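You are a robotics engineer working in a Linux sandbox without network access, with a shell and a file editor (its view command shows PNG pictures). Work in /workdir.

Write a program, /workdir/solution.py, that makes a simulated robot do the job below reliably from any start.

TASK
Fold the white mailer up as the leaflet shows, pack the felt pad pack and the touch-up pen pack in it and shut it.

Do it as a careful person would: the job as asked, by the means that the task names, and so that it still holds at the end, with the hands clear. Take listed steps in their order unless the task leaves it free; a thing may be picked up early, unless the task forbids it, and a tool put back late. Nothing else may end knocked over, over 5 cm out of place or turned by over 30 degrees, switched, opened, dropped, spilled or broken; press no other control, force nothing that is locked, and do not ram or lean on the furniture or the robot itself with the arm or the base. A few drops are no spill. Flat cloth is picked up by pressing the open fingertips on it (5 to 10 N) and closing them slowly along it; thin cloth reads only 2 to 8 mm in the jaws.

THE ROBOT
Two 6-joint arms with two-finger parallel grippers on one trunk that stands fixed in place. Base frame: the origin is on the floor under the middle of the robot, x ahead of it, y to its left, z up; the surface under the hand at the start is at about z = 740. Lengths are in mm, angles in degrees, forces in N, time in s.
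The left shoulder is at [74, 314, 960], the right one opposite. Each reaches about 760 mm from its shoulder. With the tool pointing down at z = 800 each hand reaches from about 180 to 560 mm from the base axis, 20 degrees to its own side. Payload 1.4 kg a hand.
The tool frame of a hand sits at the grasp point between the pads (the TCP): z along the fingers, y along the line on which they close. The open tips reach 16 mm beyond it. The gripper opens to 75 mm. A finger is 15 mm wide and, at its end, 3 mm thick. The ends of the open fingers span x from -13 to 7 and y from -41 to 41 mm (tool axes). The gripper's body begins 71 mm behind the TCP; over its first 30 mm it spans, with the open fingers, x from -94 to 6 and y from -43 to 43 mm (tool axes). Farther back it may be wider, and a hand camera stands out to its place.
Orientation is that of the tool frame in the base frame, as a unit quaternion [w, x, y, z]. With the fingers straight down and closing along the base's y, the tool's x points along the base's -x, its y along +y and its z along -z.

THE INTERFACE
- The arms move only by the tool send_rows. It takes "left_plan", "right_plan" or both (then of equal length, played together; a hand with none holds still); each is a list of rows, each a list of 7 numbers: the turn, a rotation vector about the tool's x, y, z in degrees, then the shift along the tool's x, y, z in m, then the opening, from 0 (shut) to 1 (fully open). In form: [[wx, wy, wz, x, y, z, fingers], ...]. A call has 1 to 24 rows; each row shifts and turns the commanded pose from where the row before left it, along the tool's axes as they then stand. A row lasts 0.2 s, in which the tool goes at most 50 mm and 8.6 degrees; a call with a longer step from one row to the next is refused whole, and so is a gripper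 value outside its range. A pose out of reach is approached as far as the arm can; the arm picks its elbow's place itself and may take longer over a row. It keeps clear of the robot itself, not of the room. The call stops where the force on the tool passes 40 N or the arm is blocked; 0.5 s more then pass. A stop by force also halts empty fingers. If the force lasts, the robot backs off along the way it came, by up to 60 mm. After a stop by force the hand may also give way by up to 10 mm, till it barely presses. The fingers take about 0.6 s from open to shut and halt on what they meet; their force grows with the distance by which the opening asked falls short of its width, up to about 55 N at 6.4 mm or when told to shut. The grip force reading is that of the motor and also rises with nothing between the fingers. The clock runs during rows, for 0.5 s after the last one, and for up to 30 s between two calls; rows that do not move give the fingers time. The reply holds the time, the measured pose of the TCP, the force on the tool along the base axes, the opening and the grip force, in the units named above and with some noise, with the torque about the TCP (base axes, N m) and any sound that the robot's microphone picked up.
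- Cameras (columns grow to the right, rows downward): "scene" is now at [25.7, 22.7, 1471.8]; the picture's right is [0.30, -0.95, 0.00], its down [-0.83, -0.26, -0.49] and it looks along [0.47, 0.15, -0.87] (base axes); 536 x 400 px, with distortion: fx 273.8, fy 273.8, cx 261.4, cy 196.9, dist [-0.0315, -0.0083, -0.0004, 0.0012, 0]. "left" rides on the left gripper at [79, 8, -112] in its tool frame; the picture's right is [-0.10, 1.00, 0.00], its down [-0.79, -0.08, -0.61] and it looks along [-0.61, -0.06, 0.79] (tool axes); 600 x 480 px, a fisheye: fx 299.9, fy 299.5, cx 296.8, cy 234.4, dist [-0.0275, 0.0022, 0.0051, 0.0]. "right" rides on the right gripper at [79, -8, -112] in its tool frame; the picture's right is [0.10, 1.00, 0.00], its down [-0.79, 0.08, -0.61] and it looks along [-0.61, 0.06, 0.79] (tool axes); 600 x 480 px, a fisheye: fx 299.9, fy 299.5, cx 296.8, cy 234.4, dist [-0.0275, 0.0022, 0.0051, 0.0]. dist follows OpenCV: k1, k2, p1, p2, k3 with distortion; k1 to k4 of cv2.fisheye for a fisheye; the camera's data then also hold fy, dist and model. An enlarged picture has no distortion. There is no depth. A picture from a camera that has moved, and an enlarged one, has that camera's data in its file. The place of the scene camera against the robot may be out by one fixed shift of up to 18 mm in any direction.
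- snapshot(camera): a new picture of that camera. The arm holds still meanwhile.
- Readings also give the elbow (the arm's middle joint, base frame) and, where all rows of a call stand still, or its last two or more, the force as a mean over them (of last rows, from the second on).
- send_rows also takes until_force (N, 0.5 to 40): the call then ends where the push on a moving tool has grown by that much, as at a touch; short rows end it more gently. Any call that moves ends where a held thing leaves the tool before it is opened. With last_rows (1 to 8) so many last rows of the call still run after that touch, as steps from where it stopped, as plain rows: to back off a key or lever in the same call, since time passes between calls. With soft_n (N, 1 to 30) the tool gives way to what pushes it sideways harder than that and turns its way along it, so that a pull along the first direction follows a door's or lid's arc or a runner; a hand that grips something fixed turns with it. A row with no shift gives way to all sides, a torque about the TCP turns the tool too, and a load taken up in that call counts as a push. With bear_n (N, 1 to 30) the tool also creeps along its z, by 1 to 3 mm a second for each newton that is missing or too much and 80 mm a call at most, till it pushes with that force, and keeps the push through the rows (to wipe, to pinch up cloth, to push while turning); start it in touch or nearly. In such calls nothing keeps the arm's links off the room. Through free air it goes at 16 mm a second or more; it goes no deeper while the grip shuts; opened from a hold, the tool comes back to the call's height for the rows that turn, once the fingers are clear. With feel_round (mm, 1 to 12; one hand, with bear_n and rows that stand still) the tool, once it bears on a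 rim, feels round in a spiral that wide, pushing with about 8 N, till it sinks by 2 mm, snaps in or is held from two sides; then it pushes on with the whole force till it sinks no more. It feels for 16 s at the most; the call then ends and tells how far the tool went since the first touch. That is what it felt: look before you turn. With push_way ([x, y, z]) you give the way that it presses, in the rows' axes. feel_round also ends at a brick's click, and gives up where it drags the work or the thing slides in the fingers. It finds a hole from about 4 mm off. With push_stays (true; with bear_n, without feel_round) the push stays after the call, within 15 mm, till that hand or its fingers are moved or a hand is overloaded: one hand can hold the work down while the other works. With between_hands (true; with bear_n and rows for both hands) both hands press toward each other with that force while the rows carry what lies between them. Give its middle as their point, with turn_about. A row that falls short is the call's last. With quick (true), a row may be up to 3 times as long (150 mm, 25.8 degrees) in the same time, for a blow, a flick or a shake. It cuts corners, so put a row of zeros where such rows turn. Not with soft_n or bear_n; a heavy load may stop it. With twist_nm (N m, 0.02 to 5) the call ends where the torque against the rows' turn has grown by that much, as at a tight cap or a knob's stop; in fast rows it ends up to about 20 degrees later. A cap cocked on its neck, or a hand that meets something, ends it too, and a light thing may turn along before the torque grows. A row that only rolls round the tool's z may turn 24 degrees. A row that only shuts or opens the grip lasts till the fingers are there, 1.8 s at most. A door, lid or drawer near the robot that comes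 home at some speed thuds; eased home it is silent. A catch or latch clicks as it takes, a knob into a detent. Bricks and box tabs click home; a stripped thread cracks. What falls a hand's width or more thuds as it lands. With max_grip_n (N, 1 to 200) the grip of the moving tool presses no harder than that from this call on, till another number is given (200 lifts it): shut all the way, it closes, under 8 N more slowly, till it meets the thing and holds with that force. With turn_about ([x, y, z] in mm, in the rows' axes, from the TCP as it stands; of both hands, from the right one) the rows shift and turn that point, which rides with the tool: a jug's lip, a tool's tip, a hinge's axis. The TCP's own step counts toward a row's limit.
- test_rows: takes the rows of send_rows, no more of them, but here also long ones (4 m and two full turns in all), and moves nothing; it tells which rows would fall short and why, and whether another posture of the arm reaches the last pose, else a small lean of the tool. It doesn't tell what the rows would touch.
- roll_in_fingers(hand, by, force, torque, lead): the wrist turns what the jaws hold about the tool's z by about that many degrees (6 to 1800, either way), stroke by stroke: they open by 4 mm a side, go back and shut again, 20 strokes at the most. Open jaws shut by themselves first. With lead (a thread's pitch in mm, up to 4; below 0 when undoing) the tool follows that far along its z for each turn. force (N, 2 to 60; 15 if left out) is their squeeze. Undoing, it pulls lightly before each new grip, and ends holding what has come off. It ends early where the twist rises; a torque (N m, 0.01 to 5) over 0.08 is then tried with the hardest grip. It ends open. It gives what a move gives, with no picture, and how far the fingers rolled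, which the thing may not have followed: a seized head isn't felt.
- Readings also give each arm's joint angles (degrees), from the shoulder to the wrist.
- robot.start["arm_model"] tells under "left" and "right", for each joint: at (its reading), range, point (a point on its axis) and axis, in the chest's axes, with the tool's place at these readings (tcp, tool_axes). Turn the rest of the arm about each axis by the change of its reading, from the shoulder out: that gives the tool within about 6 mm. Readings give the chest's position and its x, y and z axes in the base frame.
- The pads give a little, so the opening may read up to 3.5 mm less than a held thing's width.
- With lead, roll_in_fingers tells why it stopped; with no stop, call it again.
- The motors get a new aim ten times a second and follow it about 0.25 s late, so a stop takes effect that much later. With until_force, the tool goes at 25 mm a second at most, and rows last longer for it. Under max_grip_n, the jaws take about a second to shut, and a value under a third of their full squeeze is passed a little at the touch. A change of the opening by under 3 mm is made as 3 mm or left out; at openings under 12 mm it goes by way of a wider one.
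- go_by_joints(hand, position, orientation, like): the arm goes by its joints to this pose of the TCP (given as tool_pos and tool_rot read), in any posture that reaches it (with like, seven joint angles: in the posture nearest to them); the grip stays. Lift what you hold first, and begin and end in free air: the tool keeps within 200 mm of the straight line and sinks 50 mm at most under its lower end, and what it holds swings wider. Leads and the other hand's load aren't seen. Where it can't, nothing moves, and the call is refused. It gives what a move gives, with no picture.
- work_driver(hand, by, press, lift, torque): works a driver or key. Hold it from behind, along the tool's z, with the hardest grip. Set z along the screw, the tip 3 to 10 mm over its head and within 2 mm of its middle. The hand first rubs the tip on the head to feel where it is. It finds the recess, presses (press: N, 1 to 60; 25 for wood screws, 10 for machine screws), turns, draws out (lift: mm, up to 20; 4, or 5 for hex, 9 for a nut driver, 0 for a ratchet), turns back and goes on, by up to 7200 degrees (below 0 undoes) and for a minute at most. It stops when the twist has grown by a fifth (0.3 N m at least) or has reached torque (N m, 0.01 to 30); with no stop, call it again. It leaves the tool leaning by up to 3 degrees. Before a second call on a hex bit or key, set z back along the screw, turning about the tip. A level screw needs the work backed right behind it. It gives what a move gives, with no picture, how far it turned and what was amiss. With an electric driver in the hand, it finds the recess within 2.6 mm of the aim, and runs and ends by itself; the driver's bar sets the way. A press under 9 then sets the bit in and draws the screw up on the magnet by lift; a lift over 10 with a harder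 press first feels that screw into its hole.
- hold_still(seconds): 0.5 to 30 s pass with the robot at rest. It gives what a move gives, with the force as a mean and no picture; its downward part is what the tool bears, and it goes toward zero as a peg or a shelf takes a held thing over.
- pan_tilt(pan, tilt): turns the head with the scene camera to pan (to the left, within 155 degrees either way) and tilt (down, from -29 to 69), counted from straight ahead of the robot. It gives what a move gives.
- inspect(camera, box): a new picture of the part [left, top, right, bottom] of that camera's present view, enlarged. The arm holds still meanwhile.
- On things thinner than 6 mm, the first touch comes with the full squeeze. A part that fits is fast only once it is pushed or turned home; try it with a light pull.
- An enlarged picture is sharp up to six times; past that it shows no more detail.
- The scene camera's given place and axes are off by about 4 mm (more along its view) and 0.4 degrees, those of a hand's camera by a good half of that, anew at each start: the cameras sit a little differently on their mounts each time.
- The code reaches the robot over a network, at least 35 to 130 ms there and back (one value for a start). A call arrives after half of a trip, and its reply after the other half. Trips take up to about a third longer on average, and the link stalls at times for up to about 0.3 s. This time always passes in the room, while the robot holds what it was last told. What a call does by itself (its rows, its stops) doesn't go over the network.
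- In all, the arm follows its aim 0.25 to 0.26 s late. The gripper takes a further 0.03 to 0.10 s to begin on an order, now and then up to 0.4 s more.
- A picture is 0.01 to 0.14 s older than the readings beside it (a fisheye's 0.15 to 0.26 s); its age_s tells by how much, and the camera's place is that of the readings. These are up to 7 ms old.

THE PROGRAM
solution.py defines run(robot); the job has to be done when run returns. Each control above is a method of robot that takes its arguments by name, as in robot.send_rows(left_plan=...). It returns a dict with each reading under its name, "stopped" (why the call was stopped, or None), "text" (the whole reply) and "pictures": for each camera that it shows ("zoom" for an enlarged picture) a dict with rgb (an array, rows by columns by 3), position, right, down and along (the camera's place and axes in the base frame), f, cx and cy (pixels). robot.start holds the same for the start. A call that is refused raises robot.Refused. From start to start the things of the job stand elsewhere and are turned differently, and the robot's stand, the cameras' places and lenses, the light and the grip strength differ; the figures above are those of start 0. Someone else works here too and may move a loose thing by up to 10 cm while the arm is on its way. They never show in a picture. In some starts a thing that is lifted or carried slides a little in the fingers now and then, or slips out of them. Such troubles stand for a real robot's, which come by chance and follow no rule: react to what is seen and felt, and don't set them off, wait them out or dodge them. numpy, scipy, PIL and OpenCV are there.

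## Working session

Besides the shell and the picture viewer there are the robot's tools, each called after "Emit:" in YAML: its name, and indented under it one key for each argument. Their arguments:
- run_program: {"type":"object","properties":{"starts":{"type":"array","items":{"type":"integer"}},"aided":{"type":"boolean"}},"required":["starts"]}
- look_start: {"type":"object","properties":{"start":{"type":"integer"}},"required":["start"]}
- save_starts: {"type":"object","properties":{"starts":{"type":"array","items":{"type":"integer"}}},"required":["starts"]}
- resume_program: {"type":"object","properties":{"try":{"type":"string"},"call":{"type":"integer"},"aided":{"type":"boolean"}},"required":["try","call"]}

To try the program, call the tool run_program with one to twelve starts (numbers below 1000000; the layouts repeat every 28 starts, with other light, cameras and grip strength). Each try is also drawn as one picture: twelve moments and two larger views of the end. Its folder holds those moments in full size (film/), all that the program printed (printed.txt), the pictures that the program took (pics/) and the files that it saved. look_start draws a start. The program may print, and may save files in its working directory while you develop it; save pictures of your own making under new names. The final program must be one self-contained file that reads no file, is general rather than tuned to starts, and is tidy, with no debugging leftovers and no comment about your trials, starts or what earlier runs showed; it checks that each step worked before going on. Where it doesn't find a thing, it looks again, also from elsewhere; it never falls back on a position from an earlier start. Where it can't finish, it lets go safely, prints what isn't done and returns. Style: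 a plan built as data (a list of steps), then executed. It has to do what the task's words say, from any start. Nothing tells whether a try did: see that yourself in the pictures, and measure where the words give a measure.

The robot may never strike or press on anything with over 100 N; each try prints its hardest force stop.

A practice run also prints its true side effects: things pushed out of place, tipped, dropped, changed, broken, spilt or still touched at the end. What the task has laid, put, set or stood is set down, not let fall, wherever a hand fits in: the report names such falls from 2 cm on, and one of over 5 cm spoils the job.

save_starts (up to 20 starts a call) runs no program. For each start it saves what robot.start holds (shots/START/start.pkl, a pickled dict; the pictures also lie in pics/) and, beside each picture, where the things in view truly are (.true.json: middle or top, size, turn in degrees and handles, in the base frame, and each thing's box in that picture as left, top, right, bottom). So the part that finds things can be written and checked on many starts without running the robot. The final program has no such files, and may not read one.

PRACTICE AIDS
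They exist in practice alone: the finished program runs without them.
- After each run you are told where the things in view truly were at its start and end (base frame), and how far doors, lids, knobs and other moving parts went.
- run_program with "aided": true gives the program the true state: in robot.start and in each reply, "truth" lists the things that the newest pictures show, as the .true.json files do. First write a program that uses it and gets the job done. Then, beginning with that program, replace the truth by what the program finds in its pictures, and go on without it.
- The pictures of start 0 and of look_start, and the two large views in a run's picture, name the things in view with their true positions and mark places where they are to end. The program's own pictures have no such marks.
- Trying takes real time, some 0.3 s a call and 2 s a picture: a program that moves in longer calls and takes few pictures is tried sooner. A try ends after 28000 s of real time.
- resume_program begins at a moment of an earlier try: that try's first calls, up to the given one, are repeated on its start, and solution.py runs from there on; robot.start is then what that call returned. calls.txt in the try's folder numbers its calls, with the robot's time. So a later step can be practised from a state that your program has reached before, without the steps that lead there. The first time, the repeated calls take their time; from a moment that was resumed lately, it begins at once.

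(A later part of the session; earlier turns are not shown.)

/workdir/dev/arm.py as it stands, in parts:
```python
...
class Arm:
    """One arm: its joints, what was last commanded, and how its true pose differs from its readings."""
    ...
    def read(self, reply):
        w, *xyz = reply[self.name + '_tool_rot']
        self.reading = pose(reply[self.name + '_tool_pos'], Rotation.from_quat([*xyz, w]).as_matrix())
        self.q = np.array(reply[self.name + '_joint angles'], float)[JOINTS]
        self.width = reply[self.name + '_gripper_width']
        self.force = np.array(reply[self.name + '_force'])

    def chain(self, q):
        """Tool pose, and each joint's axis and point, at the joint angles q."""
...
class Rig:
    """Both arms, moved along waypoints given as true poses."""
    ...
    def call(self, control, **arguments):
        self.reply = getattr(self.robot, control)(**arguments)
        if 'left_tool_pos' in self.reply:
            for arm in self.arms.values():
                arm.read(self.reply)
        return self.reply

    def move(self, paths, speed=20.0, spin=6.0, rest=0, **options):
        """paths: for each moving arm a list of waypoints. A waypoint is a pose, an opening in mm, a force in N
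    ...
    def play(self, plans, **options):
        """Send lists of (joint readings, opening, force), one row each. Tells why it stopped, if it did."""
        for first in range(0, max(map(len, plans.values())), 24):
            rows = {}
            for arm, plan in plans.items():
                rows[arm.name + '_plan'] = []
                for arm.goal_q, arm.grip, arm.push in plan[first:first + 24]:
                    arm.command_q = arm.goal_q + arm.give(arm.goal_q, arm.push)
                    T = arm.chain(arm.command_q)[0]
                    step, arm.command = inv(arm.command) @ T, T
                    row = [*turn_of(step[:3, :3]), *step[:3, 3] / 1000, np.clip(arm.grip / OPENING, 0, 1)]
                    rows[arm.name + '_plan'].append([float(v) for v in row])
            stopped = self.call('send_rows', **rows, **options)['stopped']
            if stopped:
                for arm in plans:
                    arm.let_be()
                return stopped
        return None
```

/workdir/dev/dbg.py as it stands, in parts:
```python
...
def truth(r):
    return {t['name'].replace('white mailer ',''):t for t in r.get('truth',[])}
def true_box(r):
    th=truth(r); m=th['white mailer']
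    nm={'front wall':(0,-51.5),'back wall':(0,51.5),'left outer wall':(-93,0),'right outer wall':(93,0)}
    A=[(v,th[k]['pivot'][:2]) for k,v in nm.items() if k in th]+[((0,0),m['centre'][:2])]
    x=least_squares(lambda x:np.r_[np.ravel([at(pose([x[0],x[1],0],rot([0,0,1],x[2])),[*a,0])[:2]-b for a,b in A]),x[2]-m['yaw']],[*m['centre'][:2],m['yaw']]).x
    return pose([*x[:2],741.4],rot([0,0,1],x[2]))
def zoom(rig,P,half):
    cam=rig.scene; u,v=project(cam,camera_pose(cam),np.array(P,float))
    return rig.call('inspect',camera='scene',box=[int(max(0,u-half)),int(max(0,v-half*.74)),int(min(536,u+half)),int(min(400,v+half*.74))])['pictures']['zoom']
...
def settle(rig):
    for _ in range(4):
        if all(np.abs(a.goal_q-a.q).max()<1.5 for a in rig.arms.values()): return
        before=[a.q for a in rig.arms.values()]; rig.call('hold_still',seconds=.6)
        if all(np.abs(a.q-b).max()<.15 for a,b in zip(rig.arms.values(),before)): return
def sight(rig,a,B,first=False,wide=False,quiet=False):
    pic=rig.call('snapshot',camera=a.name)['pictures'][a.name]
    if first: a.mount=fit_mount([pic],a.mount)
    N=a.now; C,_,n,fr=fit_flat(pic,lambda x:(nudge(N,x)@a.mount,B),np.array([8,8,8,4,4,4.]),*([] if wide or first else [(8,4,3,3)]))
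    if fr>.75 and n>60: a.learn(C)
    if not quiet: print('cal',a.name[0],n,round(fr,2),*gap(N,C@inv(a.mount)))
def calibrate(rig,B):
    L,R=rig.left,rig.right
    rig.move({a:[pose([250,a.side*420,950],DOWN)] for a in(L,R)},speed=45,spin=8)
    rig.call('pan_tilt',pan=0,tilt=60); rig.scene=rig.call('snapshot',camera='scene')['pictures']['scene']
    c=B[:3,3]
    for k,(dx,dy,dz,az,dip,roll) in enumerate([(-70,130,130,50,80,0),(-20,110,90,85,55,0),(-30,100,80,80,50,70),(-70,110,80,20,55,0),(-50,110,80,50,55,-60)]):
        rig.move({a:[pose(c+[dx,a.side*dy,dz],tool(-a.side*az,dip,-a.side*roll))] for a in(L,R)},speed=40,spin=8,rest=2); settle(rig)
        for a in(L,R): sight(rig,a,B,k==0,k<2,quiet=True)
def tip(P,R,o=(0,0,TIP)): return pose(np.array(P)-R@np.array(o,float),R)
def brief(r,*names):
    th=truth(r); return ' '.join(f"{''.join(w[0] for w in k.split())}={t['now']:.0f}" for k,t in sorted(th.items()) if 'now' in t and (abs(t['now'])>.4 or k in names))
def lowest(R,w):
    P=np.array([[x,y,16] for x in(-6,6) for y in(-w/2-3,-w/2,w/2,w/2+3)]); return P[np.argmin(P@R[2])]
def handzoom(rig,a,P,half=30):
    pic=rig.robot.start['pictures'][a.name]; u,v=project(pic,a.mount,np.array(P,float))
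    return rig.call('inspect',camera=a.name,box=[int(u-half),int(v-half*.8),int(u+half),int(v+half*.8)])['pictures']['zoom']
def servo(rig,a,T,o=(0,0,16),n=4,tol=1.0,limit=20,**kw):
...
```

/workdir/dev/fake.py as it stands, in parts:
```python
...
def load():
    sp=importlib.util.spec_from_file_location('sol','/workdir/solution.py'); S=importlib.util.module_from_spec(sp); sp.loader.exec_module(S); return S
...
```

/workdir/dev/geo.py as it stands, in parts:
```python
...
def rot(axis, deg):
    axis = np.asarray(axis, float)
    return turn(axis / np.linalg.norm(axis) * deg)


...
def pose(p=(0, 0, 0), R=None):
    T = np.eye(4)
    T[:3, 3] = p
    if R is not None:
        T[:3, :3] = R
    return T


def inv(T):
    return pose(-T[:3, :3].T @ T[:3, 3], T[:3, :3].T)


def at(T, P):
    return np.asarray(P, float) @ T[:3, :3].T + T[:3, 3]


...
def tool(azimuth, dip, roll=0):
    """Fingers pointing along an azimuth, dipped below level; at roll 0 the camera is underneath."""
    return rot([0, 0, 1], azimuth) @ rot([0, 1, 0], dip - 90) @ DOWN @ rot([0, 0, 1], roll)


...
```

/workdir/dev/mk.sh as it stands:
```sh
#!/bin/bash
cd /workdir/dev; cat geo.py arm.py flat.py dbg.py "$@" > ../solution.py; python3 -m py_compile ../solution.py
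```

Emit:
run_program:
  starts: [6]
  aided: true

```text
start 6: the program ran to its end; ended at 16 s after 10 calls; force stops 0; side effects: none; picture: runs/020_start6/film.png
truly, at the start (base frame, mm): white mailer middle [450.0, -18.0, 741.0], turned -83.0 degrees; felt pad pack middle [523.0, -311.0, 748.0], turned -80.0 degrees; white mailer inside top [454.0, -18.0, 743.0], turned -83.0 degrees; touch-up pen pack middle [541.0, 303.0, 748.0], turned -81.0 degrees; white mailer right front ear middle [385.0, -139.0, 741.0], turned to -0.0 degrees (shut 90.0, open 0.0); white mailer front wall middle [370.0, -28.0, 741.0], turned to 0.0 degrees (shut 90.0, open 0.0); white mailer right outer wall middle [464.0, -140.0, 741.0], turned to -0.0 degrees (shut 90.0, open 0.0); white mailer right wall top middle [468.0, -172.0, 741.0], turned to -0.0 degrees (shut 90.0, open 0.0); white mailer right inner wall middle [472.0, -203.0, 741.0], turned to -0.0 degrees (shut 90.0, open 0.0); white mailer left front ear middle [359.0, 84.0, 741.0], turned to -0.0 degrees (shut 90.0, open 0.0); white mailer right back ear middle [542.0, -121.0, 741.0], turned to 0.0 degrees (shut 90.0, open 0.0); white mailer back wall middle [530.0, -9.0, 741.0], turned to -0.0 degrees (shut 90.0, open 0.0); white mailer left outer wall middle [436.0, 103.0, 741.0], turned to -0.0 degrees (shut 90.0, open 0.0); white mailer left wall top middle [432.0, 135.0, 741.0], turned to -0.0 degrees (shut 90.0, open 0.0); white mailer left back ear middle [516.0, 102.0, 741.0], turned to 0.0 degrees (shut 90.0, open 0.0); white mailer right lid wing middle [621.0, -102.0, 741.0], turned to 0.0 degrees (shut 90.0, open 0.0)
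truly, at the end (base frame, mm): white mailer middle [450.0, -18.0, 741.0], turned -83.0 degrees; felt pad pack middle [523.0, -311.0, 748.0], turned -80.0 degrees; white mailer inside top [454.0, -18.0, 743.0], turned -83.0 degrees; touch-up pen pack middle [541.0, 303.0, 748.0], turned -81.0 degrees; white mailer right outer wall middle [464.0, -140.0, 741.0], turned to -0.0 degrees (shut 90.0, open 0.0); white mailer right wall top middle [468.0, -172.0, 741.0], turned to -0.0 degrees (shut 90.0, open 0.0); white mailer right front ear middle [385.0, -139.0, 741.0], turned to -0.0 degrees (shut 90.0, open 0.0); white mailer right inner wall middle [472.0, -203.0, 741.0], turned to -0.0 degrees (shut 90.0, open 0.0); white mailer left outer wall middle [436.0, 103.0, 741.0], turned to -0.0 degrees (shut 90.0, open 0.0); white mailer left front ear middle [359.0, 84.0, 741.0], turned to -0.0 degrees (shut 90.0, open 0.0); white mailer right back ear middle [542.0, -121.0, 741.0], turned to 0.0 degrees (shut 90.0, open 0.0); white mailer left wall top middle [432.0, 135.0, 741.0], turned to -0.0 degrees (shut 90.0, open 0.0); white mailer left back ear middle [516.0, 102.0, 741.0], turned to 0.0 degrees (shut 90.0, open 0.0); white mailer front wall middle [370.0, -28.0, 741.0], turned to 0.0 degrees (shut 90.0, open 0.0); white mailer back wall middle [530.0, -9.0, 741.0], turned to -0.0 degrees (shut 90.0, open 0.0); white mailer left inner wall middle [429.0, 167.0, 741.0], turned to -0.0 degrees (shut 90.0, open 0.0)
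truly, parts that move: white mailer right front ear turns from 90 (shut) to 0 (open) degrees: -0 at the start, -0 to -0 on the way, -0 at the end; white mailer front wall turns from 90 (shut) to 0 (open) degrees: 0 at the start, 0 to 0 on the way, 0 at the end; white mailer right outer wall turns from 90 (shut) to 0 (open) degrees: -0 at the start, -0 to -0 on the way, -0 at the end; white mailer right wall top turns from 90 (shut) to 0 (open) degrees: -0 at the start, -0 to -0 on the way, -0 at the end; white mailer right inner wall turns from 90 (shut) to 0 (open) degrees: -0 at the start, -0 to -0 on the way, -0 at the end; white mailer left front ear turns from 90 (shut) to 0 (open) degrees: -0 at the start, -0 to -0 on the way, -0 at the end; white mailer right back ear turns from 90 (shut) to 0 (open) degrees: 0 at the start, 0 to 0 on the way, 0 at the end; white mailer back wall turns from 90 (shut) to 0 (open) degrees: -0 at the start, -0 to -0 on the way, -0 at the end
dict_keys(['stopped', 'text', 'left hand would fall short', 'truth', 'pictures'])
left hand would fall short: row 1 (row 1: the arm would meet the robot's body; short by 22.0 mm and 1.0 degrees; no clear posture reaches the last pose from here; it does with the tool turned by [15.0, 25.0, -8.0] degrees about the base axes)
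every row is in reach
time: 8.2
left_tool_pos: [290.1, -7.0, 862.3]
left_tool_rot: [0.555, 0.67, 0.466, 0.16]
left_force: [0.4, -1.5, -3.0]
left_moment: [-0.05, -0.02, 0.01]
left_gripper_width: 75.1
left_grasp_force: 0.1
left_joint angles: [70.6, 23.1, 0.0, 155.5, -66.2, 119.4, -59.7]
left_elbow: [100.9, 182.9, 1203.0]
left hand out of reach, approached as far as the arm can: row 8 (row 8: the arm would meet the robot's body; short by 17.0 mm and 0.0 degrees)
right_tool_pos: [261.8, -425.0, 961.8]
right_tool_rot: [0.023, 0.003, 1.0, -0.014]
right_force: [0.0, 0.5, -0.3]
right_moment: [0.0, -0.02, -0.01]
right_gripper_width: 75.1
right_grasp_force: 0.0
right_joint angles: [-26.8, -1.8, 0.0, 110.2, 68.6, 90.2, -26.5]
right_elbow: [69.9, -305.2, 1224.1]
left joints allow a turn about the tool's z of: [0.0, -70.0]
chest position: [-0.1, -0.2, 960.0]
chest axes: [[1.0, 0.0, 0.0], [0.0, 1.0, 0.0], [0.0, 0.0, 1.0]]
head pan, tilt: [4.5, 59.4]
dict_keys(['stopped', 'text', 'time', 'left_tool_pos', 'left_tool_rot', 'left_force', 'left_moment', 'left_gripper_width', 'left_grasp_force', 'left_joint angles', 'left_elbow', 'left hand out of reach, approached as far as the arm can', 'right_tool_pos', 'right_tool_rot', 'right_force', 'right_moment', 'right_gripper_width', 'right_grasp_force', 'right_joint angles', 'right_elbow', "left joints allow a turn about the tool's z of", 'chest position', 'chest axes', 'head pan, tilt', 'truth', 'pictures'])
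[273.3 -11.7 862.6]
[289.9  -7.  862.4]
[446.6  48.7 869.2] [430.1  41.2 868.9]
left hand would fall short: row 1 (row 1: the arm is stretched; short by 149.0 mm and 1.0 degrees; no clear posture reaches the last pose from here)
every row is in reach
```

```bash
cd /workdir/dev
python3 - <<'E'
s=open('arm.py').read()
s=s.replace("""            stopped = self.call('send_rows', **rows, **options)['stopped']
            if stopped:
""","""            reply = self.call('send_rows', **rows, **options)
            stopped = reply['stopped'] or next((reply[key] for key in reply if 'out of reach' in key), None)
            if stopped:
                print('stopped:', stopped)
""")
open('arm.py','w').write(s)
E
cat > e15.py <<'E'
def run(robot):
    rig=Rig(robot); L,R=rig.left,rig.right; B=true_box(robot.start); t0=time.time()
    calibrate(rig,B)
    Rb=B[:3,:3]; yaw=np.degrees(np.arctan2(Rb[1,1],Rb[0,1])); K='front wall'
    def look(tag):
        zoom(rig,at(B,[0,-20,20]),65); print(tag,brief(rig.reply))
    RR=tool(yaw+90,50,0); oR=(6,0,16)
    RL=rot(Rb[:,0],4)@tool(yaw-90,65,0); o=lowest(RL,75); X=-50; F=Rb@[0,4,0]
    def arc(a,r,off=0,y=-51.5):
        a=np.radians(a); return at(B,[X,y-r*np.cos(a)-off*np.sin(a),r*np.sin(a)-off*np.cos(a)])
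    rig.move({R:[pose(at(B,[150,0,120]),RR)],L:[(tip(at(B,[X,-120,90]),RL,o),75),tip(at(B,[X,-119,8]),RL,o)]},rest=2); settle(rig); sight(rig,L,B)
    rig.move({R:[(tip(at(B,[60,20,30]),RR,oR),0),tip(at(B,[60,20,1.5]),RR,oR),[0,0,-12]]},rest=2)
    rig.move({L:[tip(at(B,[X,-116,-1.4]),RL,o),[0,0,-2.5]]},speed=4,rest=1)
    rig.move({L:[tip(at(B,[X,-112.4,-1.4]),RL,o),list(F+[0,0,-2.5])]},speed=2,rest=2); look('pushed')
    for aa in ((5,10,15,20),(25,30,35,40),(45,50,55)):
        rig.move({L:[(tip(arc(a,58)-Rb@[0,3,1.4+a*.15],RL,o),list(F*min(1,(55-a)/25))) for a in aa]},speed=4,rest=2); print('   ',aa,at(inv(B)@L.now,o),L.force,brief(rig.reply))
    rig.move({L:[tip(at(B,[X,-116,12]),RL,o)]},speed=3,rest=2); look('off')
    if truth(rig.reply)[K]['now']<10: return
    o=o*[1,0,1]+[0,-37.5,0]
    def P(a): return tip(at(B,[X,-53-58*np.cos(np.radians(a)),20 if a<50 else 35]) if a<90 else arc(a,40,1.5),RL,o)
    for top in (70,90,105,120,135):
        now=max(truth(rig.reply)[K]['now']-15,20)
        rig.move({L:[P(a) for a in np.arange(now,top,8)]+[P(top)]},speed=5,rest=3); look(f'top {top} {L.force} {at(P(top),o)-at(L.now,o)}')
        rig.move({L:[P(a) for a in np.linspace(top,max(top-70,15),8)]},speed=4,rest=2); s='  off '+brief(rig.reply)
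        rig.call('hold_still',seconds=10); print(s,' later',brief(rig.reply))
E
./mk.sh e15.py; python3 fake.py 6; python3 - <<'E'
exec(open('/workdir/dev/geo.py').read()); exec(open('/workdir/dev/arm.py').read())
import pickle
st=pickle.load(open('/workdir/shots/6/start.pkl','rb')); a=Arm('left',st); print(a.chain(np.array([70.6,23.1,155.5,-66.2,119.4,-59.7]))[2].round()); print(a.range)
E
```

```text
dry ok 79.39999999999999
[[  60.  300.  919.]
 [  67.  281.  960.]
 [ 101.  183. 1203.]
 [ 123.  121.  959.]
 [ 151.   42.  968.]
 [ 171.   36.  919.]]
[[-148.  173.]
 [ -88.  118.]
 [   2.  175.]
 [ -88.   88.]
 [   2.  178.]
 [-118.  118.]]
```

Emit:
run_program:
  starts: [6]
  aided: true

```text
start 6: the program ran to its end; ended at 40 s after 29 calls; force stops 0; side effects: ck box is still touched; picture: runs/021_start6/film.png
truly, at the start (base frame, mm): white mailer middle [450.0, -18.0, 741.0], turned -83.0 degrees; felt pad pack middle [523.0, -311.0, 748.0], turned -80.0 degrees; white mailer inside top [454.0, -18.0, 743.0], turned -83.0 degrees; touch-up pen pack middle [541.0, 303.0, 748.0], turned -81.0 degrees; white mailer right front ear middle [385.0, -139.0, 741.0], turned to -0.0 degrees (shut 90.0, open 0.0); white mailer front wall middle [370.0, -28.0, 741.0], turned to 0.0 degrees (shut 90.0, open 0.0); white mailer right outer wall middle [464.0, -140.0, 741.0], turned to -0.0 degrees (shut 90.0, open 0.0); white mailer right wall top middle [468.0, -172.0, 741.0], turned to -0.0 degrees (shut 90.0, open 0.0); white mailer right inner wall middle [472.0, -203.0, 741.0], turned to -0.0 degrees (shut 90.0, open 0.0); white mailer left front ear middle [359.0, 84.0, 741.0], turned to -0.0 degrees (shut 90.0, open 0.0);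 white mailer right back ear middle [542.0, -121.0, 741.0], turned to 0.0 degrees (shut 90.0, open 0.0); white mailer back wall middle [530.0, -9.0, 741.0], turned to -0.0 degrees (shut 90.0, open 0.0); white mailer left outer wall middle [436.0, 103.0, 741.0], turned to -0.0 degrees (shut 90.0, open 0.0); white mailer left wall top middle [432.0, 135.0, 741.0], turned to -0.0 degrees (shut 90.0, open 0.0); white mailer left back ear middle [516.0, 102.0, 741.0], turned to 0.0 degrees (shut 90.0, open 0.0); white mailer right lid wing middle [621.0, -102.0, 741.0], turned to 0.0 degrees (shut 90.0, open 0.0)
truly, at the end (base frame, mm): white mailer middle [452.0, -18.0, 741.0], turned -84.0 degrees; felt pad pack middle [523.0, -311.0, 748.0], turned -80.0 degrees; white mailer inside top [455.0, -17.0, 743.0], turned -84.0 degrees; touch-up pen pack middle [541.0, 303.0, 748.0], turned -81.0 degrees; white mailer right outer wall middle [464.0, -140.0, 742.0], turned to 0.0 degrees (shut 90.0, open 0.0); white mailer front wall middle [372.0, -26.0, 742.0], turned to 1.1 degrees (shut 90.0, open 0.0); white mailer left front ear middle [361.0, 86.0, 742.0], turned to 0.0 degrees (shut 90.0, open 0.0); white mailer right back ear middle [542.0, -122.0, 741.0], turned to 0.0 degrees (shut 90.0, open 0.0); white mailer right wall top middle [467.0, -172.0, 742.0], turned to -0.0 degrees (shut 90.0, open 0.0); white mailer back wall middle [532.0, -10.0, 741.0], turned to -0.0 degrees (shut 90.0, open 0.0); white mailer right front ear middle [384.0, -138.0, 742.0], turned to 0.0 degrees (shut 90.0, open 0.0); white mailer left outer wall middle [439.0, 104.0, 742.0], turned to 0.0 degrees (shut 90.0, open 0.0); white mailer right inner wall middle [470.0, -203.0, 742.0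], turned to -0.0 degrees (shut 90.0, open 0.0); white mailer left wall top middle [436.0, 136.0, 742.0], turned to -0.0 degrees (shut 90.0, open 0.0); white mailer right lid wing middle [621.0, -104.0, 742.0], turned to 0.0 degrees (shut 90.0, open 0.0); white mailer left inner wall middle [433.0, 167.0, 742.0], turned to -0.0 degrees (shut 90.0, open 0.0)
truly, parts that move: white mailer right front ear turns from 90 (shut) to 0 (open) degrees: -0 at the start, -0 to -0 on the way, 0 at the end; white mailer front wall turns from 90 (shut) to 0 (open) degrees: 0 at the start, 0 to 1.1 on the way, 1.1 at the end; white mailer right outer wall turns from 90 (shut) to 0 (open) degrees: -0 at the start, -0 to -0 on the way, 0 at the end; white mailer right wall top turns from 90 (shut) to 0 (open) degrees: -0 at the start, -0 to -0 on the way, -0 at the end; white mailer right inner wall turns from 90 (shut) to 0 (open) degrees: -0 at the start, -0 to -0 on the way, -0 at the end; white mailer left front ear turns from 90 (shut) to 0 (open) degrees: -0 at the start, -0 to -0 on the way, 0 at the end; white mailer right back ear turns from 90 (shut) to 0 (open) degrees: 0 at the start, 0 to 0 on the way, 0 at the end; white mailer back wall turns from 90 (shut) to 0 (open) degrees: -0 at the start, -0 to -0 on the way, -0 at the end
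cal l 296 0.98 [-0.9  1.8 -1.8] [0.4 0.1 0.2]
pushed 
    (5, 10, 15, 20) [-45.7 -94.   15.2] [ 0.7 -0.6 -2. ] fw=1
    (25, 30, 35, 40) [-48.2 -89.8  29.3] [-0.9 -0.5 -1.1] fw=1
    (45, 50, 55) [-49.1 -87.5  37.6] [-0.2  0.2  0.1] fw=1
off fw=1
```

```bash
cd /workdir/dev; cat > e16.py <<'E'
def run(robot):
    rig=Rig(robot); L,R=rig.left,rig.right; B=true_box(robot.start); t0=time.time()
    calibrate(rig,B)
    Rb=B[:3,:3]; yaw=np.degrees(np.arctan2(Rb[1,1],Rb[0,1])); K='front wall'
    def look(tag):
        zoom(rig,at(B,[0,-20,20]),65); print(tag,brief(rig.reply))
    RR=tool(yaw+90,48,0); oR=(6,0,16); X=-60
    def arc(a,r,off=0,y=-51.5):
        a=np.radians(a); return at(B,[X,y-r*np.cos(a)-off*np.sin(a),r*np.sin(a)-off*np.cos(a)])
    rig.move({R:[pose(at(B,[150,0,120]),RR),(tip(at(B,[60,-20,30]),RR,oR),0),tip(at(B,[60,-20,1.5]),RR,oR),[0,0,-25]]},rest=2)
    V=((65,7),(88,4),(88,7),(65,10),(88,10))
    for dip,f in V:
        RL=rot(Rb[:,0],3.5)@tool(yaw-90,dip,0); o=lowest(RL,75); F=Rb@[0,f,0]
        rig.move({L:[(tip(at(B,[X,-122,40]),RL,o),75),tip(at(B,[X,-119,8]),RL,o)]},rest=2); settle(rig); sight(rig,L,B,quiet=True)
        rig.move({L:[tip(at(B,[X,-116,-1.4]),RL,o),[0,0,-2.5]]},speed=4,rest=1)
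        rig.move({L:[tip(at(B,[X,-112.4,-1.4]),RL,o),list(F+[0,0,-2.5])]},speed=2,rest=2); handzoom(rig,L,o); s=f'{dip} {f} {at(inv(B)@L.now,o)} {L.force}'
        for h in (2,5,8):
            rig.move({L:[(tip(at(B,[X,-112.4,-1.4+h]),RL,o),list(F))]},speed=2,rest=2); s+=f' | {at(inv(B)@L.now,o)} {L.force[2]:.1f} {brief(rig.reply)}'
        print(s)
        if (dip,f)==V[-1]: break
        rig.move({L:[tip(at(B,[X,-112.4,0]),RL,o),[0,0,0],tip(at(B,[X,-122,5]),RL,o)]},speed=3); zoom(rig,at(B,[0,-20,20]),65); B=true_box(rig.reply); Rb=B[:3,:3]
    for aa in ((15,20),(25,30),(35,40),(45,50,55)):
        rig.move({L:[(tip(arc(a,58)-Rb@[0,3,1.4+a*.15],RL,o),list(F*min(1,(75-a)/45))) for a in aa]},speed=4,rest=2); print('   ',aa,at(inv(B)@L.now,o),L.force,brief(rig.reply))
    rig.move({L:[[0,0,0],tip(at(B,[X,-116,12]),RL,o)]},speed=3,rest=2); look('off')
    if truth(rig.reply)[K]['now']<10: return
    RL=rot(Rb[:,0],4)@tool(yaw-90,65,0); o=np.array([6,-37.5,16])
    def P(a): return tip(at(B,[X,-53-58*np.cos(np.radians(a)),15 if a<50 else 35]) if a<90 else arc(a,40,1.5),RL,o)
    for top in (70,90,105,120,135):
        now=max(truth(rig.reply)[K]['now']-15,20)
        rig.move({L:[P(a) for a in np.arange(now,top,8)]+[P(top)]},speed=5,rest=3); e=servo(rig,L,P(top),o,n=2); look(f'top {top} {L.force} {e}')
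        rig.move({L:[[0,0,0]]+[P(a) for a in np.linspace(top,max(top-70,15),8)]},speed=4,rest=2); s='  off '+brief(rig.reply)
        rig.call('hold_still',seconds=10); print(s,' later',brief(rig.reply))
E
./mk.sh e16.py; python3 fake.py 6
```

```text
dry ok 138.7
```

Emit:
run_program:
  starts: [6]
  aided: true

```text
start 6: the program ran to its end; ended at 96 s after 73 calls; force stops 0; side effects: ck box is still touched; picture: runs/022_start6/film.png
truly, at the start (base frame, mm): white mailer middle [450.0, -18.0, 741.0], turned -83.0 degrees; felt pad pack middle [523.0, -311.0, 748.0], turned -80.0 degrees; white mailer inside top [454.0, -18.0, 743.0], turned -83.0 degrees; touch-up pen pack middle [541.0, 303.0, 748.0], turned -81.0 degrees; white mailer right front ear middle [385.0, -139.0, 741.0], turned to -0.0 degrees (shut 90.0, open 0.0); white mailer front wall middle [370.0, -28.0, 741.0], turned to 0.0 degrees (shut 90.0, open 0.0); white mailer right outer wall middle [464.0, -140.0, 741.0], turned to -0.0 degrees (shut 90.0, open 0.0); white mailer right wall top middle [468.0, -172.0, 741.0], turned to -0.0 degrees (shut 90.0, open 0.0); white mailer right inner wall middle [472.0, -203.0, 741.0], turned to -0.0 degrees (shut 90.0, open 0.0); white mailer left front ear middle [359.0, 84.0, 741.0], turned to -0.0 degrees (shut 90.0, open 0.0); white mailer right back ear middle [542.0, -121.0, 741.0], turned to 0.0 degrees (shut 90.0, open 0.0); white mailer back wall middle [530.0, -9.0, 741.0], turned to -0.0 degrees (shut 90.0, open 0.0); white mailer left outer wall middle [436.0, 103.0, 741.0], turned to -0.0 degrees (shut 90.0, open 0.0); white mailer left wall top middle [432.0, 135.0, 741.0], turned to -0.0 degrees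 (shut 90.0, open 0.0); white mailer left back ear middle [516.0, 102.0, 741.0], turned to 0.0 degrees (shut 90.0, open 0.0); white mailer right lid wing middle [621.0, -102.0, 741.0], turned to 0.0 degrees (shut 90.0, open 0.0)
truly, at the end (base frame, mm): white mailer middle [470.0, -23.0, 741.0], turned -94.0 degrees; felt pad pack middle [523.0, -311.0, 748.0], turned -80.0 degrees; white mailer inside top [474.0, -23.0, 743.0], turned -94.0 degrees; touch-up pen pack middle [541.0, 303.0, 748.0], turned -81.0 degrees; white mailer right outer wall middle [461.0, -145.0, 742.0], turned to 0.0 degrees (shut 90.0, open 0.0); white mailer left front ear middle [399.0, 95.0, 742.0], turned to -0.0 degrees (shut 90.0, open 0.0); white mailer front wall middle [390.0, -17.0, 741.0], turned to 0.0 degrees (shut 90.0, open 0.0); white mailer right front ear middle [383.0, -130.0, 741.0], turned to 0.0 degrees (shut 90.0, open 0.0); white mailer right wall top middle [459.0, -177.0, 742.0], turned to -0.0 degrees (shut 90.0, open 0.0); white mailer left outer wall middle [478.0, 99.0, 742.0], turned to 0.0 degrees (shut 90.0, open 0.0); white mailer right back ear middle [541.0, -141.0, 742.0], turned to 0.0 degrees (shut 90.0, open 0.0); white mailer right inner wall middle [457.0, -209.0, 742.0], turned to -0.0 degrees (shut 90.0, open 0.0); white mailer back wall middle [550.0, -29.0, 742.0], turned to 0.0 degrees (shut 90.0, open 0.0); white mailer left wall top middle [480.0, 131.0, 742.0], turned to 0.0 degrees (shut 90.0, open 0.0); white mailer left inner wall middle [483.0, 163.0, 742.0], turned to -0.0 degrees (shut 90.0, open 0.0); white mailer left back ear middle [556.0, 84.0, 742.0], turned to 0.0 degrees (shut 90.0, open 0.0)
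truly, parts that move: white mailer right front ear turns from 90 (shut) to 0 (open) degrees: -0 at the start, -0 to -0 on the way, 0 at the end; white mailer front wall turns from 90 (shut) to 0 (open) degrees: 0 at the start, 0 to 7.1 on the way, 0 at the end; white mailer right outer wall turns from 90 (shut) to 0 (open) degrees: -0 at the start, -0 to -0 on the way, 0 at the end; white mailer right wall top turns from 90 (shut) to 0 (open) degrees: -0 at the start, -0 to -0 on the way, -0 at the end; white mailer right inner wall turns from 90 (shut) to 0 (open) degrees: -0 at the start, -0 to -0 on the way, -0 at the end; white mailer left front ear turns from 90 (shut) to 0 (open) degrees: -0 at the start, -0 to -0 on the way, -0 at the end; white mailer right back ear turns from 90 (shut) to 0 (open) degrees: 0 at the start, 0 to 0 on the way, 0 at the end; white mailer back wall turns from 90 (shut) to 0 (open) degrees: -0 at the start, -0 to -0 on the way, 0 at the end
65 7 [ -61.6 -107.9   -2.3] [-7.8  1.1  3.1] | [ -61.9 -105.3   -0.4] -1.2 fw=1 | [ -62.2 -105.2    1.8] -2.3 fw=3 | [ -62.  -104.4    4.9] -3.1 fw=6
88 4 [ -59.5 -110.3   -3. ] [-4.  -0.9  1.3] | [ -59.3 -109.7   -2.1] -1.2 fw=2 | [ -59.4 -110.     1. ] -1.3 fw=4 | [ -59.4 -110.2    3.8] -3.6 fw=7
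88 7 [ -61.6 -109.1   -3.1] [-6.6  1.1  0.7] | [ -61.4 -108.6   -0.8] -1.8 fw=3 | [ -61.3 -108.4    0.7] -2.1 fw=4 | [ -61.5 -107.9    2.8] -3.2 fw=6
65 10 [-61.7 -99.2  -1.7] [-3.6  0.1 -0.1] | [-59.  -95.6   0.7] -1.2 fw=1 | [-52.1 -73.4   7.1] -1.5 fw=0 | [-51.6 -71.7  10.1] -0.4 fw=0
88 10 [ -62.8 -103.6   -1.8] [-6.6  3.   0.6] | [ -63.7 -101.3   -0.2] -0.6 fw=2 | [ -63.7 -100.9    1.8] -2.4 fw=4 | [ -64.3 -100.3    4.7] -2.0 fw=7
    (15, 20) [-54.1 -73.   15. ] [-0.4 -0.8 -1. ] 
    (25, 30) [-52.8 -66.6  22.9] [-0.2 -0.2 -0.7] 
    (35, 40) [-55.5 -68.2  29.2] [-0.1  1.1  0.4] 
    (45, 50, 55) [-57.9 -69.   37.6] [-1.7  1.4  0.4] 
off
```

```bash
cd /workdir/dev
cat > e13.py <<'E'
def run(robot):
    rig=Rig(robot); L,R=rig.left,rig.right; B=true_box(robot.start); t0=time.time()
    calibrate(rig,B)
    Rb=B[:3,:3]; yaw=np.degrees(np.arctan2(Rb[1,1],Rb[0,1])); K='front wall'
    def look(tag):
        zoom(rig,at(B,[0,0,20]),75); print(tag,brief(rig.reply),truth(rig.reply)['white mailer']['centre'])
    RR=tool(yaw+90,50,0); oR=(6,0,16)
    RL=rot(Rb[:,0],4)@tool(yaw-90,70,0); o=lowest(RL,75); X=-45; F=Rb@[0,5,0]
    def arc(a,r,off=0,y=-51.5):
        a=np.radians(a); return at(B,[X,y-r*np.cos(a)-off*np.sin(a),r*np.sin(a)-off*np.cos(a)])
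    rig.move({R:[pose(at(B,[150,80,120]),RR)],L:[(tip(at(B,[X,-120,90]),RL,o),75),tip(at(B,[X,-119,8]),RL,o)]},rest=2); settle(rig); sight(rig,L,B)
    rig.move({R:[(tip(at(B,[-10,100,30]),RR,oR),0),tip(at(B,[-10,100,1.5]),RR,oR),[0,0,-18]]},rest=2)
    rig.move({L:[tip(at(B,[X,-116,-1.4]),RL,o),[0,0,-2.5]]},speed=4,rest=1)
    rig.move({L:[tip(at(B,[X,-112.4,-1.4]),RL,o),list(F+[0,0,-2.5])]},speed=2,rest=2); look('')
    def V(a): return (tip(arc(a,161,0,51.5)-Rb@[0,3,1.4+a*.15],RL,o),list(F))
    rig.move({L:[V(a) for a in (2,5,10,15,20,25,30,35,39)]},speed=4,rest=2); print('   ',at(inv(B)@L.now,o),L.force,brief(rig.reply))
    for a in (32,26,20):
        rig.move({L:[V(a)]},speed=4,rest=2); print('   ',at(inv(B)@L.now,o),L.force,brief(rig.reply))
    rig.move({L:[[0,0,0],pose(-Rb[:,1]*22)@L.goal]},speed=6,rest=2); look('off')
    th=truth(rig.reply).get('back wall',{'now':0})['now']
    if th<5: return
    RL=rot(Rb[:,0],50)@tool(yaw-90,50,0); o=np.array([6,-37.5,16])
    rig.move({R:[[0,0,0],tip(at(B,[40,95,60]),RR,oR)],L:[tip(at(B,[X,-125,50]),RL,o),tip(at(B,[X,-122,8]),RL,o),tip(arc(12,42),RL,o)]},rest=2); look('under')
    def fl(a,off): 
        a=np.radians(a); return at(B,[55,51.5-65*np.cos(a)+off*np.sin(a),65*np.sin(a)+off*np.cos(a)])
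    rig.move({R:[tip(fl(th,25),RR,oR)]+[tip(fl(a,1.5),RR,oR) for a in np.linspace(th,0,5)]+[[0,0,-25]]},speed=6,rest=2); look('down')
    B=true_box(rig.reply); Rb=B[:3,:3]
    for top in (30,50,70,90,105,120,140):
        now=max(truth(rig.reply)[K]['now']-10,12)
        def P(a): return tip(arc(a,42,1.5),rot(Rb[:,0],np.interp(a,[25,100],[50,10]))@tool(yaw-90,50,0),o)
        rig.move({L:[P(a) for a in np.arange(now,top,8)]+[P(top)]},speed=5)
        e=servo(rig,L,P(top),o,n=3,limit=12); look(f'top {top} {L.force} {e}')
        rig.move({L:[[0,0,0],*[P(a) for a in np.linspace(top,max(top-70,8),8)]]},speed=4,rest=2); s='  off '+brief(rig.reply)
        rig.call('hold_still',seconds=5); print(s,' later',brief(rig.reply))
E
./mk.sh e13.py; python3 fake.py 6
```

```text
dry ok 113.99999999999999
```

Emit:
run_program:
  starts: [6]
  aided: true

```text
start 6: the program ran to its end; ended at 48 s after 32 calls; force stops 0; side effects: ck box back is still touched; picture: runs/023_start6/film.png
truly, at the start (base frame, mm): white mailer middle [450.0, -18.0, 741.0], turned -83.0 degrees; felt pad pack middle [523.0, -311.0, 748.0], turned -80.0 degrees; white mailer inside top [454.0, -18.0, 743.0], turned -83.0 degrees; touch-up pen pack middle [541.0, 303.0, 748.0], turned -81.0 degrees; white mailer right front ear middle [385.0, -139.0, 741.0], turned to -0.0 degrees (shut 90.0, open 0.0); white mailer front wall middle [370.0, -28.0, 741.0], turned to 0.0 degrees (shut 90.0, open 0.0); white mailer right outer wall middle [464.0, -140.0, 741.0], turned to -0.0 degrees (shut 90.0, open 0.0); white mailer right wall top middle [468.0, -172.0, 741.0], turned to -0.0 degrees (shut 90.0, open 0.0); white mailer right inner wall middle [472.0, -203.0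, 741.0], turned to -0.0 degrees (shut 90.0, open 0.0); white mailer left front ear middle [359.0, 84.0, 741.0], turned to -0.0 degrees (shut 90.0, open 0.0); white mailer right back ear middle [542.0, -121.0, 741.0], turned to 0.0 degrees (shut 90.0, open 0.0); white mailer back wall middle [530.0, -9.0, 741.0], turned to -0.0 degrees (shut 90.0, open 0.0); white mailer left outer wall middle [436.0, 103.0, 741.0], turned to -0.0 degrees (shut 90.0, open 0.0); white mailer left wall top middle [432.0, 135.0, 741.0], turned to -0.0 degrees (shut 90.0, open 0.0); white mailer left back ear middle [516.0, 102.0, 741.0], turned to 0.0 degrees (shut 90.0, open 0.0); white mailer right lid wing middle [621.0, -102.0, 741.0], turned to 0.0 degrees (shut 90.0, open 0.0)
truly, at the end (base frame, mm): white mailer middle [450.0, -18.0, 744.0], turned -83.0 degrees; felt pad pack middle [523.0, -311.0, 748.0], turned -80.0 degrees; white mailer inside top [454.0, -18.0, 745.0], turned -83.0 degrees; touch-up pen pack middle [541.0, 303.0, 748.0], turned -81.0 degrees; white mailer back wall middle [530.0, -9.0, 741.0], turned to 2.2 degrees (shut 90.0, open 0.0); white mailer lid middle [608.0, 0.0, 742.0], turned to 0.6 degrees (shut 90.0, open 0.0); white mailer front wall middle [370.0, -28.0, 747.0], turned to 0.4 degrees (shut 90.0, open 0.0); white mailer left front ear middle [358.0, 84.0, 747.0], turned to -0.0 degrees (shut 90.0, open 0.0); white mailer right back ear middle [541.0, -121.0, 742.0], turned to 0.1 degrees (shut 90.0, open 0.0); white mailer left back ear middle [515.0, 102.0, 742.0], turned to 0.1 degrees (shut 90.0, open 0.0); white mailer right lid wing middle [620.0, -102.0, 742.0], turned to 0.1 degrees (shut 90.0, open 0.0); white mailer left lid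 wing middle [597.0, 102.0, 742.0], turned to 0.1 degrees (shut 90.0, open 0.0); white mailer left outer wall middle [436.0, 103.0, 744.0], turned to 0.2 degrees (shut 90.0, open 0.0); white mailer tuck flap middle [683.0, 9.0, 743.0], turned to -0.0 degrees (shut 90.0, open 0.0); white mailer left wall top middle [432.0, 135.0, 744.0], turned to -0.0 degrees (shut 90.0, open 0.0); white mailer right outer wall middle [464.0, -140.0, 744.0], turned to 0.2 degrees (shut 90.0, open 0.0)
truly, parts that move: white mailer right front ear turns from 90 (shut) to 0 (open) degrees: -0 at the start, -0 to -0 on the way, -0 at the end; white mailer front wall turns from 90 (shut) to 0 (open) degrees: 0 at the start, 0 to 0.4 on the way, 0.4 at the end; white mailer right outer wall turns from 90 (shut) to 0 (open) degrees: -0 at the start, -0 to 0.2 on the way, 0.2 at the end; white mailer right wall top turns from 90 (shut) to 0 (open) degrees: -0 at the start, -0 to -0 on the way, -0 at the end; white mailer right inner wall turns from 90 (shut) to 0 (open) degrees: -0 at the start, -0 to -0 on the way, -0 at the end; white mailer left front ear turns from 90 (shut) to 0 (open) degrees: -0 at the start, -0 to -0 on the way, -0 at the end; white mailer right back ear turns from 90 (shut) to 0 (open) degrees: 0 at the start, 0 to 0.1 on the way, 0.1 at the end; white mailer back wall turns from 90 (shut) to 0 (open) degrees: -0 at the start, -0 to 2.2 on the way, 2.2 at the end
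cal l 284 0.98 [-0.1  3.1 -2.1] [0.5 0.  0.3]
  [450.0, -18.0, 742.0]
    [-41.4 -57.1  95.6] [-0.3  1.5  0.5] bw=2 l=1
    [-42.  -69.1  78.8] [ 1.8 -1.6 -0.1] bw=2 l=1
    [-41.5 -77.1  67. ] [ 0.4 -0.6  0.1] bw=2 l=1
    [-41.  -83.9  53.2] [ 1.3 -0.1  1.1] bw=2 l=1
off bw=2 l=1 [450.0, -18.0, 744.0]
```

```bash
cd /workdir/dev
python3 - <<'E'
s=open('e13.py').read()
s=s.replace("F=Rb@[0,5,0]","F=Rb@[0,8,0]").replace("[0,0,-18]]},rest=2)","[0,0,-24]]},rest=2)").replace("[-10,100,","[-20,95,")
s=s.replace("list(F+[0,0,-2.5])]},speed=2,rest=2); look('')","list(F+[0,0,-2.5])],R:[None,list(-F/2+[0,0,-24])]},speed=2,rest=2); look(f'{at(inv(B)@L.now,o)} {L.force}')")
s=s.replace("RL,o),list(F))\n","RL,o),list(Rb@rot([1,0,0],-a)@[0,8,min(2,a/6)]))\n").replace("Rb@[0,3,1.4+a*.15]","Rb@[0,3,1.4]")
s=s.replace("    rig.move({L:[V(a) for a in (2,5,10,15,20,25,30,35,39)]},speed=4,rest=2); print('   ',at(inv(B)@L.now,o),L.force,brief(rig.reply))\n    for a in (32,26,20):\n        rig.move({L:[V(a)]}","    for aa in ((2,5,10),(15,20),(25,30),(35,38),(32,),(26,),(20,),(14,)):\n        rig.move({L:[V(a) for a in aa]}")
s=s.replace("rig.move({L:[[0,0,0],pose(-Rb[:,1]*22)@L.goal]},speed=6,rest=2)","rig.move({L:[[0,0,0],pose(-Rb[:,1]*15)@L.goal],R:[[0,0,-24]]},speed=6,rest=2)")
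s=s.replace("(32,),(26,),(20,),(14,))","(32,),(26,))")
open('e13.py','w').write(s)
E
./mk.sh e13.py; python3 fake.py 6
```

```text
dry ok 115.29999999999998
```

Emit:
run_program:
  starts: [6]
  aided: true

```text
start 6: the program ran to its end; ended at 193 s after 88 calls; force stops 1, the hardest at 40 N; side effects: ck box is still touched; picture: runs/024_start6/film.png
truly, at the start (base frame, mm): white mailer middle [450.0, -18.0, 741.0], turned -83.0 degrees; felt pad pack middle [523.0, -311.0, 748.0], turned -80.0 degrees; white mailer inside top [454.0, -18.0, 743.0], turned -83.0 degrees; touch-up pen pack middle [541.0, 303.0, 748.0], turned -81.0 degrees; white mailer right front ear middle [385.0, -139.0, 741.0], turned to -0.0 degrees (shut 90.0, open 0.0); white mailer front wall middle [370.0, -28.0, 741.0], turned to 0.0 degrees (shut 90.0, open 0.0); white mailer right outer wall middle [464.0, -140.0, 741.0], turned to -0.0 degrees (shut 90.0, open 0.0); white mailer right wall top middle [468.0, -172.0, 741.0], turned to -0.0 degrees (shut 90.0, open 0.0); white mailer right inner wall middle [472.0, -203.0, 741.0], turned to -0.0 degrees (shut 90.0, open 0.0); white mailer left front ear middle [359.0, 84.0, 741.0], turned to -0.0 degrees (shut 90.0, open 0.0); white mailer right back ear middle [542.0, -121.0, 741.0], turned to 0.0 degrees (shut 90.0, open 0.0); white mailer back wall middle [530.0, -9.0, 741.0], turned to -0.0 degrees (shut 90.0, open 0.0); white mailer left outer wall middle [436.0, 103.0, 741.0], turned to -0.0 degrees (shut 90.0, open 0.0); white mailer left wall top middle [432.0, 135.0, 741.0], turned to -0.0 degrees (shut 90.0, open 0.0); white mailer left back ear middle [516.0, 102.0, 741.0], turned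 to 0.0 degrees (shut 90.0, open 0.0); white mailer right lid wing middle [621.0, -102.0, 741.0], turned to 0.0 degrees (shut 90.0, open 0.0)
truly, at the end (base frame, mm): white mailer middle [452.0, -19.0, 741.0], turned -85.0 degrees; felt pad pack middle [523.0, -311.0, 748.0], turned -80.0 degrees; white mailer inside top [456.0, -19.0, 743.0], turned -85.0 degrees; touch-up pen pack middle [541.0, 303.0, 748.0], turned -81.0 degrees; white mailer right outer wall middle [463.0, -141.0, 742.0], turned to 0.5 degrees (shut 90.0, open 0.0); white mailer right front ear middle [383.0, -138.0, 741.0], turned to 0.0 degrees (shut 90.0, open 0.0); white mailer right wall top middle [466.0, -173.0, 742.0], turned to -0.0 degrees (shut 90.0, open 0.0); white mailer front wall middle [372.0, -26.0, 741.0], turned to 0.0 degrees (shut 90.0, open 0.0); white mailer left front ear middle [364.0, 86.0, 742.0], turned to -0.0 degrees (shut 90.0, open 0.0); white mailer right back ear middle [541.0, -124.0, 746.0], turned to 0.0 degrees (shut 90.0, open 0.0); white mailer left outer wall middle [441.0, 103.0, 742.0], turned to 0.3 degrees (shut 90.0, open 0.0); white mailer back wall middle [532.0, -12.0, 746.0], turned to 9.4 degrees (shut 90.0, open 0.0); white mailer right inner wall middle [469.0, -205.0, 742.0], turned to -0.0 degrees (shut 90.0, open 0.0); white mailer left wall top middle [439.0, 135.0, 742.0], turned to -0.0 degrees (shut 90.0, open 0.0); white mailer left back ear middle [521.0, 100.0, 746.0], turned to 0.1 degrees (shut 90.0, open 0.0); white mailer left inner wall middle [436.0, 167.0, 742.0], turned to -0.0 degrees (shut 90.0, open 0.0)
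truly, parts that move: white mailer right front ear turns from 90 (shut) to 0 (open) degrees: -0 at the start, -0 to -0 on the way, 0 at the end; white mailer front wall turns from 90 (shut) to 0 (open) degrees: 0 at the start, 0 to 6.2 on the way, 0 at the end; white mailer right outer wall turns from 90 (shut) to 0 (open) degrees: -0 at the start, -0 to 1.1 on the way, 0.5 at the end; white mailer right wall top turns from 90 (shut) to 0 (open) degrees: -0 at the start, -0 to -0 on the way, -0 at the end; white mailer right inner wall turns from 90 (shut) to 0 (open) degrees: -0 at the start, -0 to -0 on the way, -0 at the end; white mailer left front ear turns from 90 (shut) to 0 (open) degrees: -0 at the start, -0 to -0 on the way, -0 at the end; white mailer right back ear turns from 90 (shut) to 0 (open) degrees: 0 at the start, 0 to 0 on the way, 0 at the end; white mailer back wall turns from 90 (shut) to 0 (open) degrees: -0 at the start, -0 to 31.3 on the way, 9.4 at the end
cal l 278 0.97 [-0.9  1.9 -2.2] [0.4 0.  0. ]
[ -46.3 -108.7   -1.9] [-7.9 -0.2 -0.2]  [450.0, -18.0, 742.0]
    [ -46.2 -106.3   26.2] [-6.7 -0.2 -1.5] bw=9 fw=3 low=1
    [-47.1 -98.7  53.1] [-6.3 -0.4 -0.9] bw=17 fw=6 low=1 row=0
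    [-47.1 -87.9  77.4] [-6.  -1.   0.8] bw=27 fw=6 low=1 row=0
    [-47.3 -81.3  87.9] [-6.6 -0.4  3. ] bw=31 fw=6 low=1 l=0 row=0
    [-47.3 -89.   75.9] [-3.  -1.9  1.9] bw=26 fw=6 low=1 l=0 row=0
    [-47.  -95.8  62.4] [-5.6  0.   2.3] bw=22 fw=4 low=1 l=0 row=1
off bw=9 fw=1 low=1 l=0 row=1 [451.0, -18.0, 750.0]
stopped: stopped in row 16 (left hand): the force on the tool passed its limit at 40 N (the readings are from after the stop); the commanded pose is now the measured one
under bw=9 fw=1 low=1 l=0 row=1 [451.0, -18.0, 750.0]
down bw=9 fw=1 low=1 row=1 [450.0, -18.0, 741.0]
top 30 [ 0.5  0.7 -1.6] [ 0.6  0.2 -0.1] bw=9 row=0 [452.0, -19.0, 741.0]
  off bw=9 row=0  later bw=9 row=0
top 50 [ 1.1  0.2 -0.6] [-0.3 -0.7  0.5] bw=9 row=0 [452.0, -19.0, 741.0]
  off bw=9 row=0  later bw=9 row=0
top 70 [ 0.6  0.1 -0.4] [ 0.1  0.2 -0.1] bw=9 row=0 [452.0, -19.0, 741.0]
  off bw=9 row=0  later bw=9 row=0
top 90 [-0.1  0.8  1.2] [ 0.3 -0.6  0. ] bw=9 row=0 [452.0, -19.0, 741.0]
  off bw=9 row=0  later bw=9 row=0
top 105 [-0.9  1.4  0.1] [ 0.6 -0.2  0.2] bw=9 row=0 [452.0, -19.0, 741.0]
  off bw=9 row=0  later bw=9 row=0
top 120 [-1.3  0.4  0.3] [0.5 0.2 0.1] bw=9 row=0 [452.0, -19.0, 741.0]
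  off bw=9 row=0  later bw=9 row=0
top 140 [-1.1  0.5  0.1] [ 0.4  0.  -0.5] bw=9 row=0 [452.0, -19.0, 741.0]
  off bw=9 row=0  later bw=9 row=0
```

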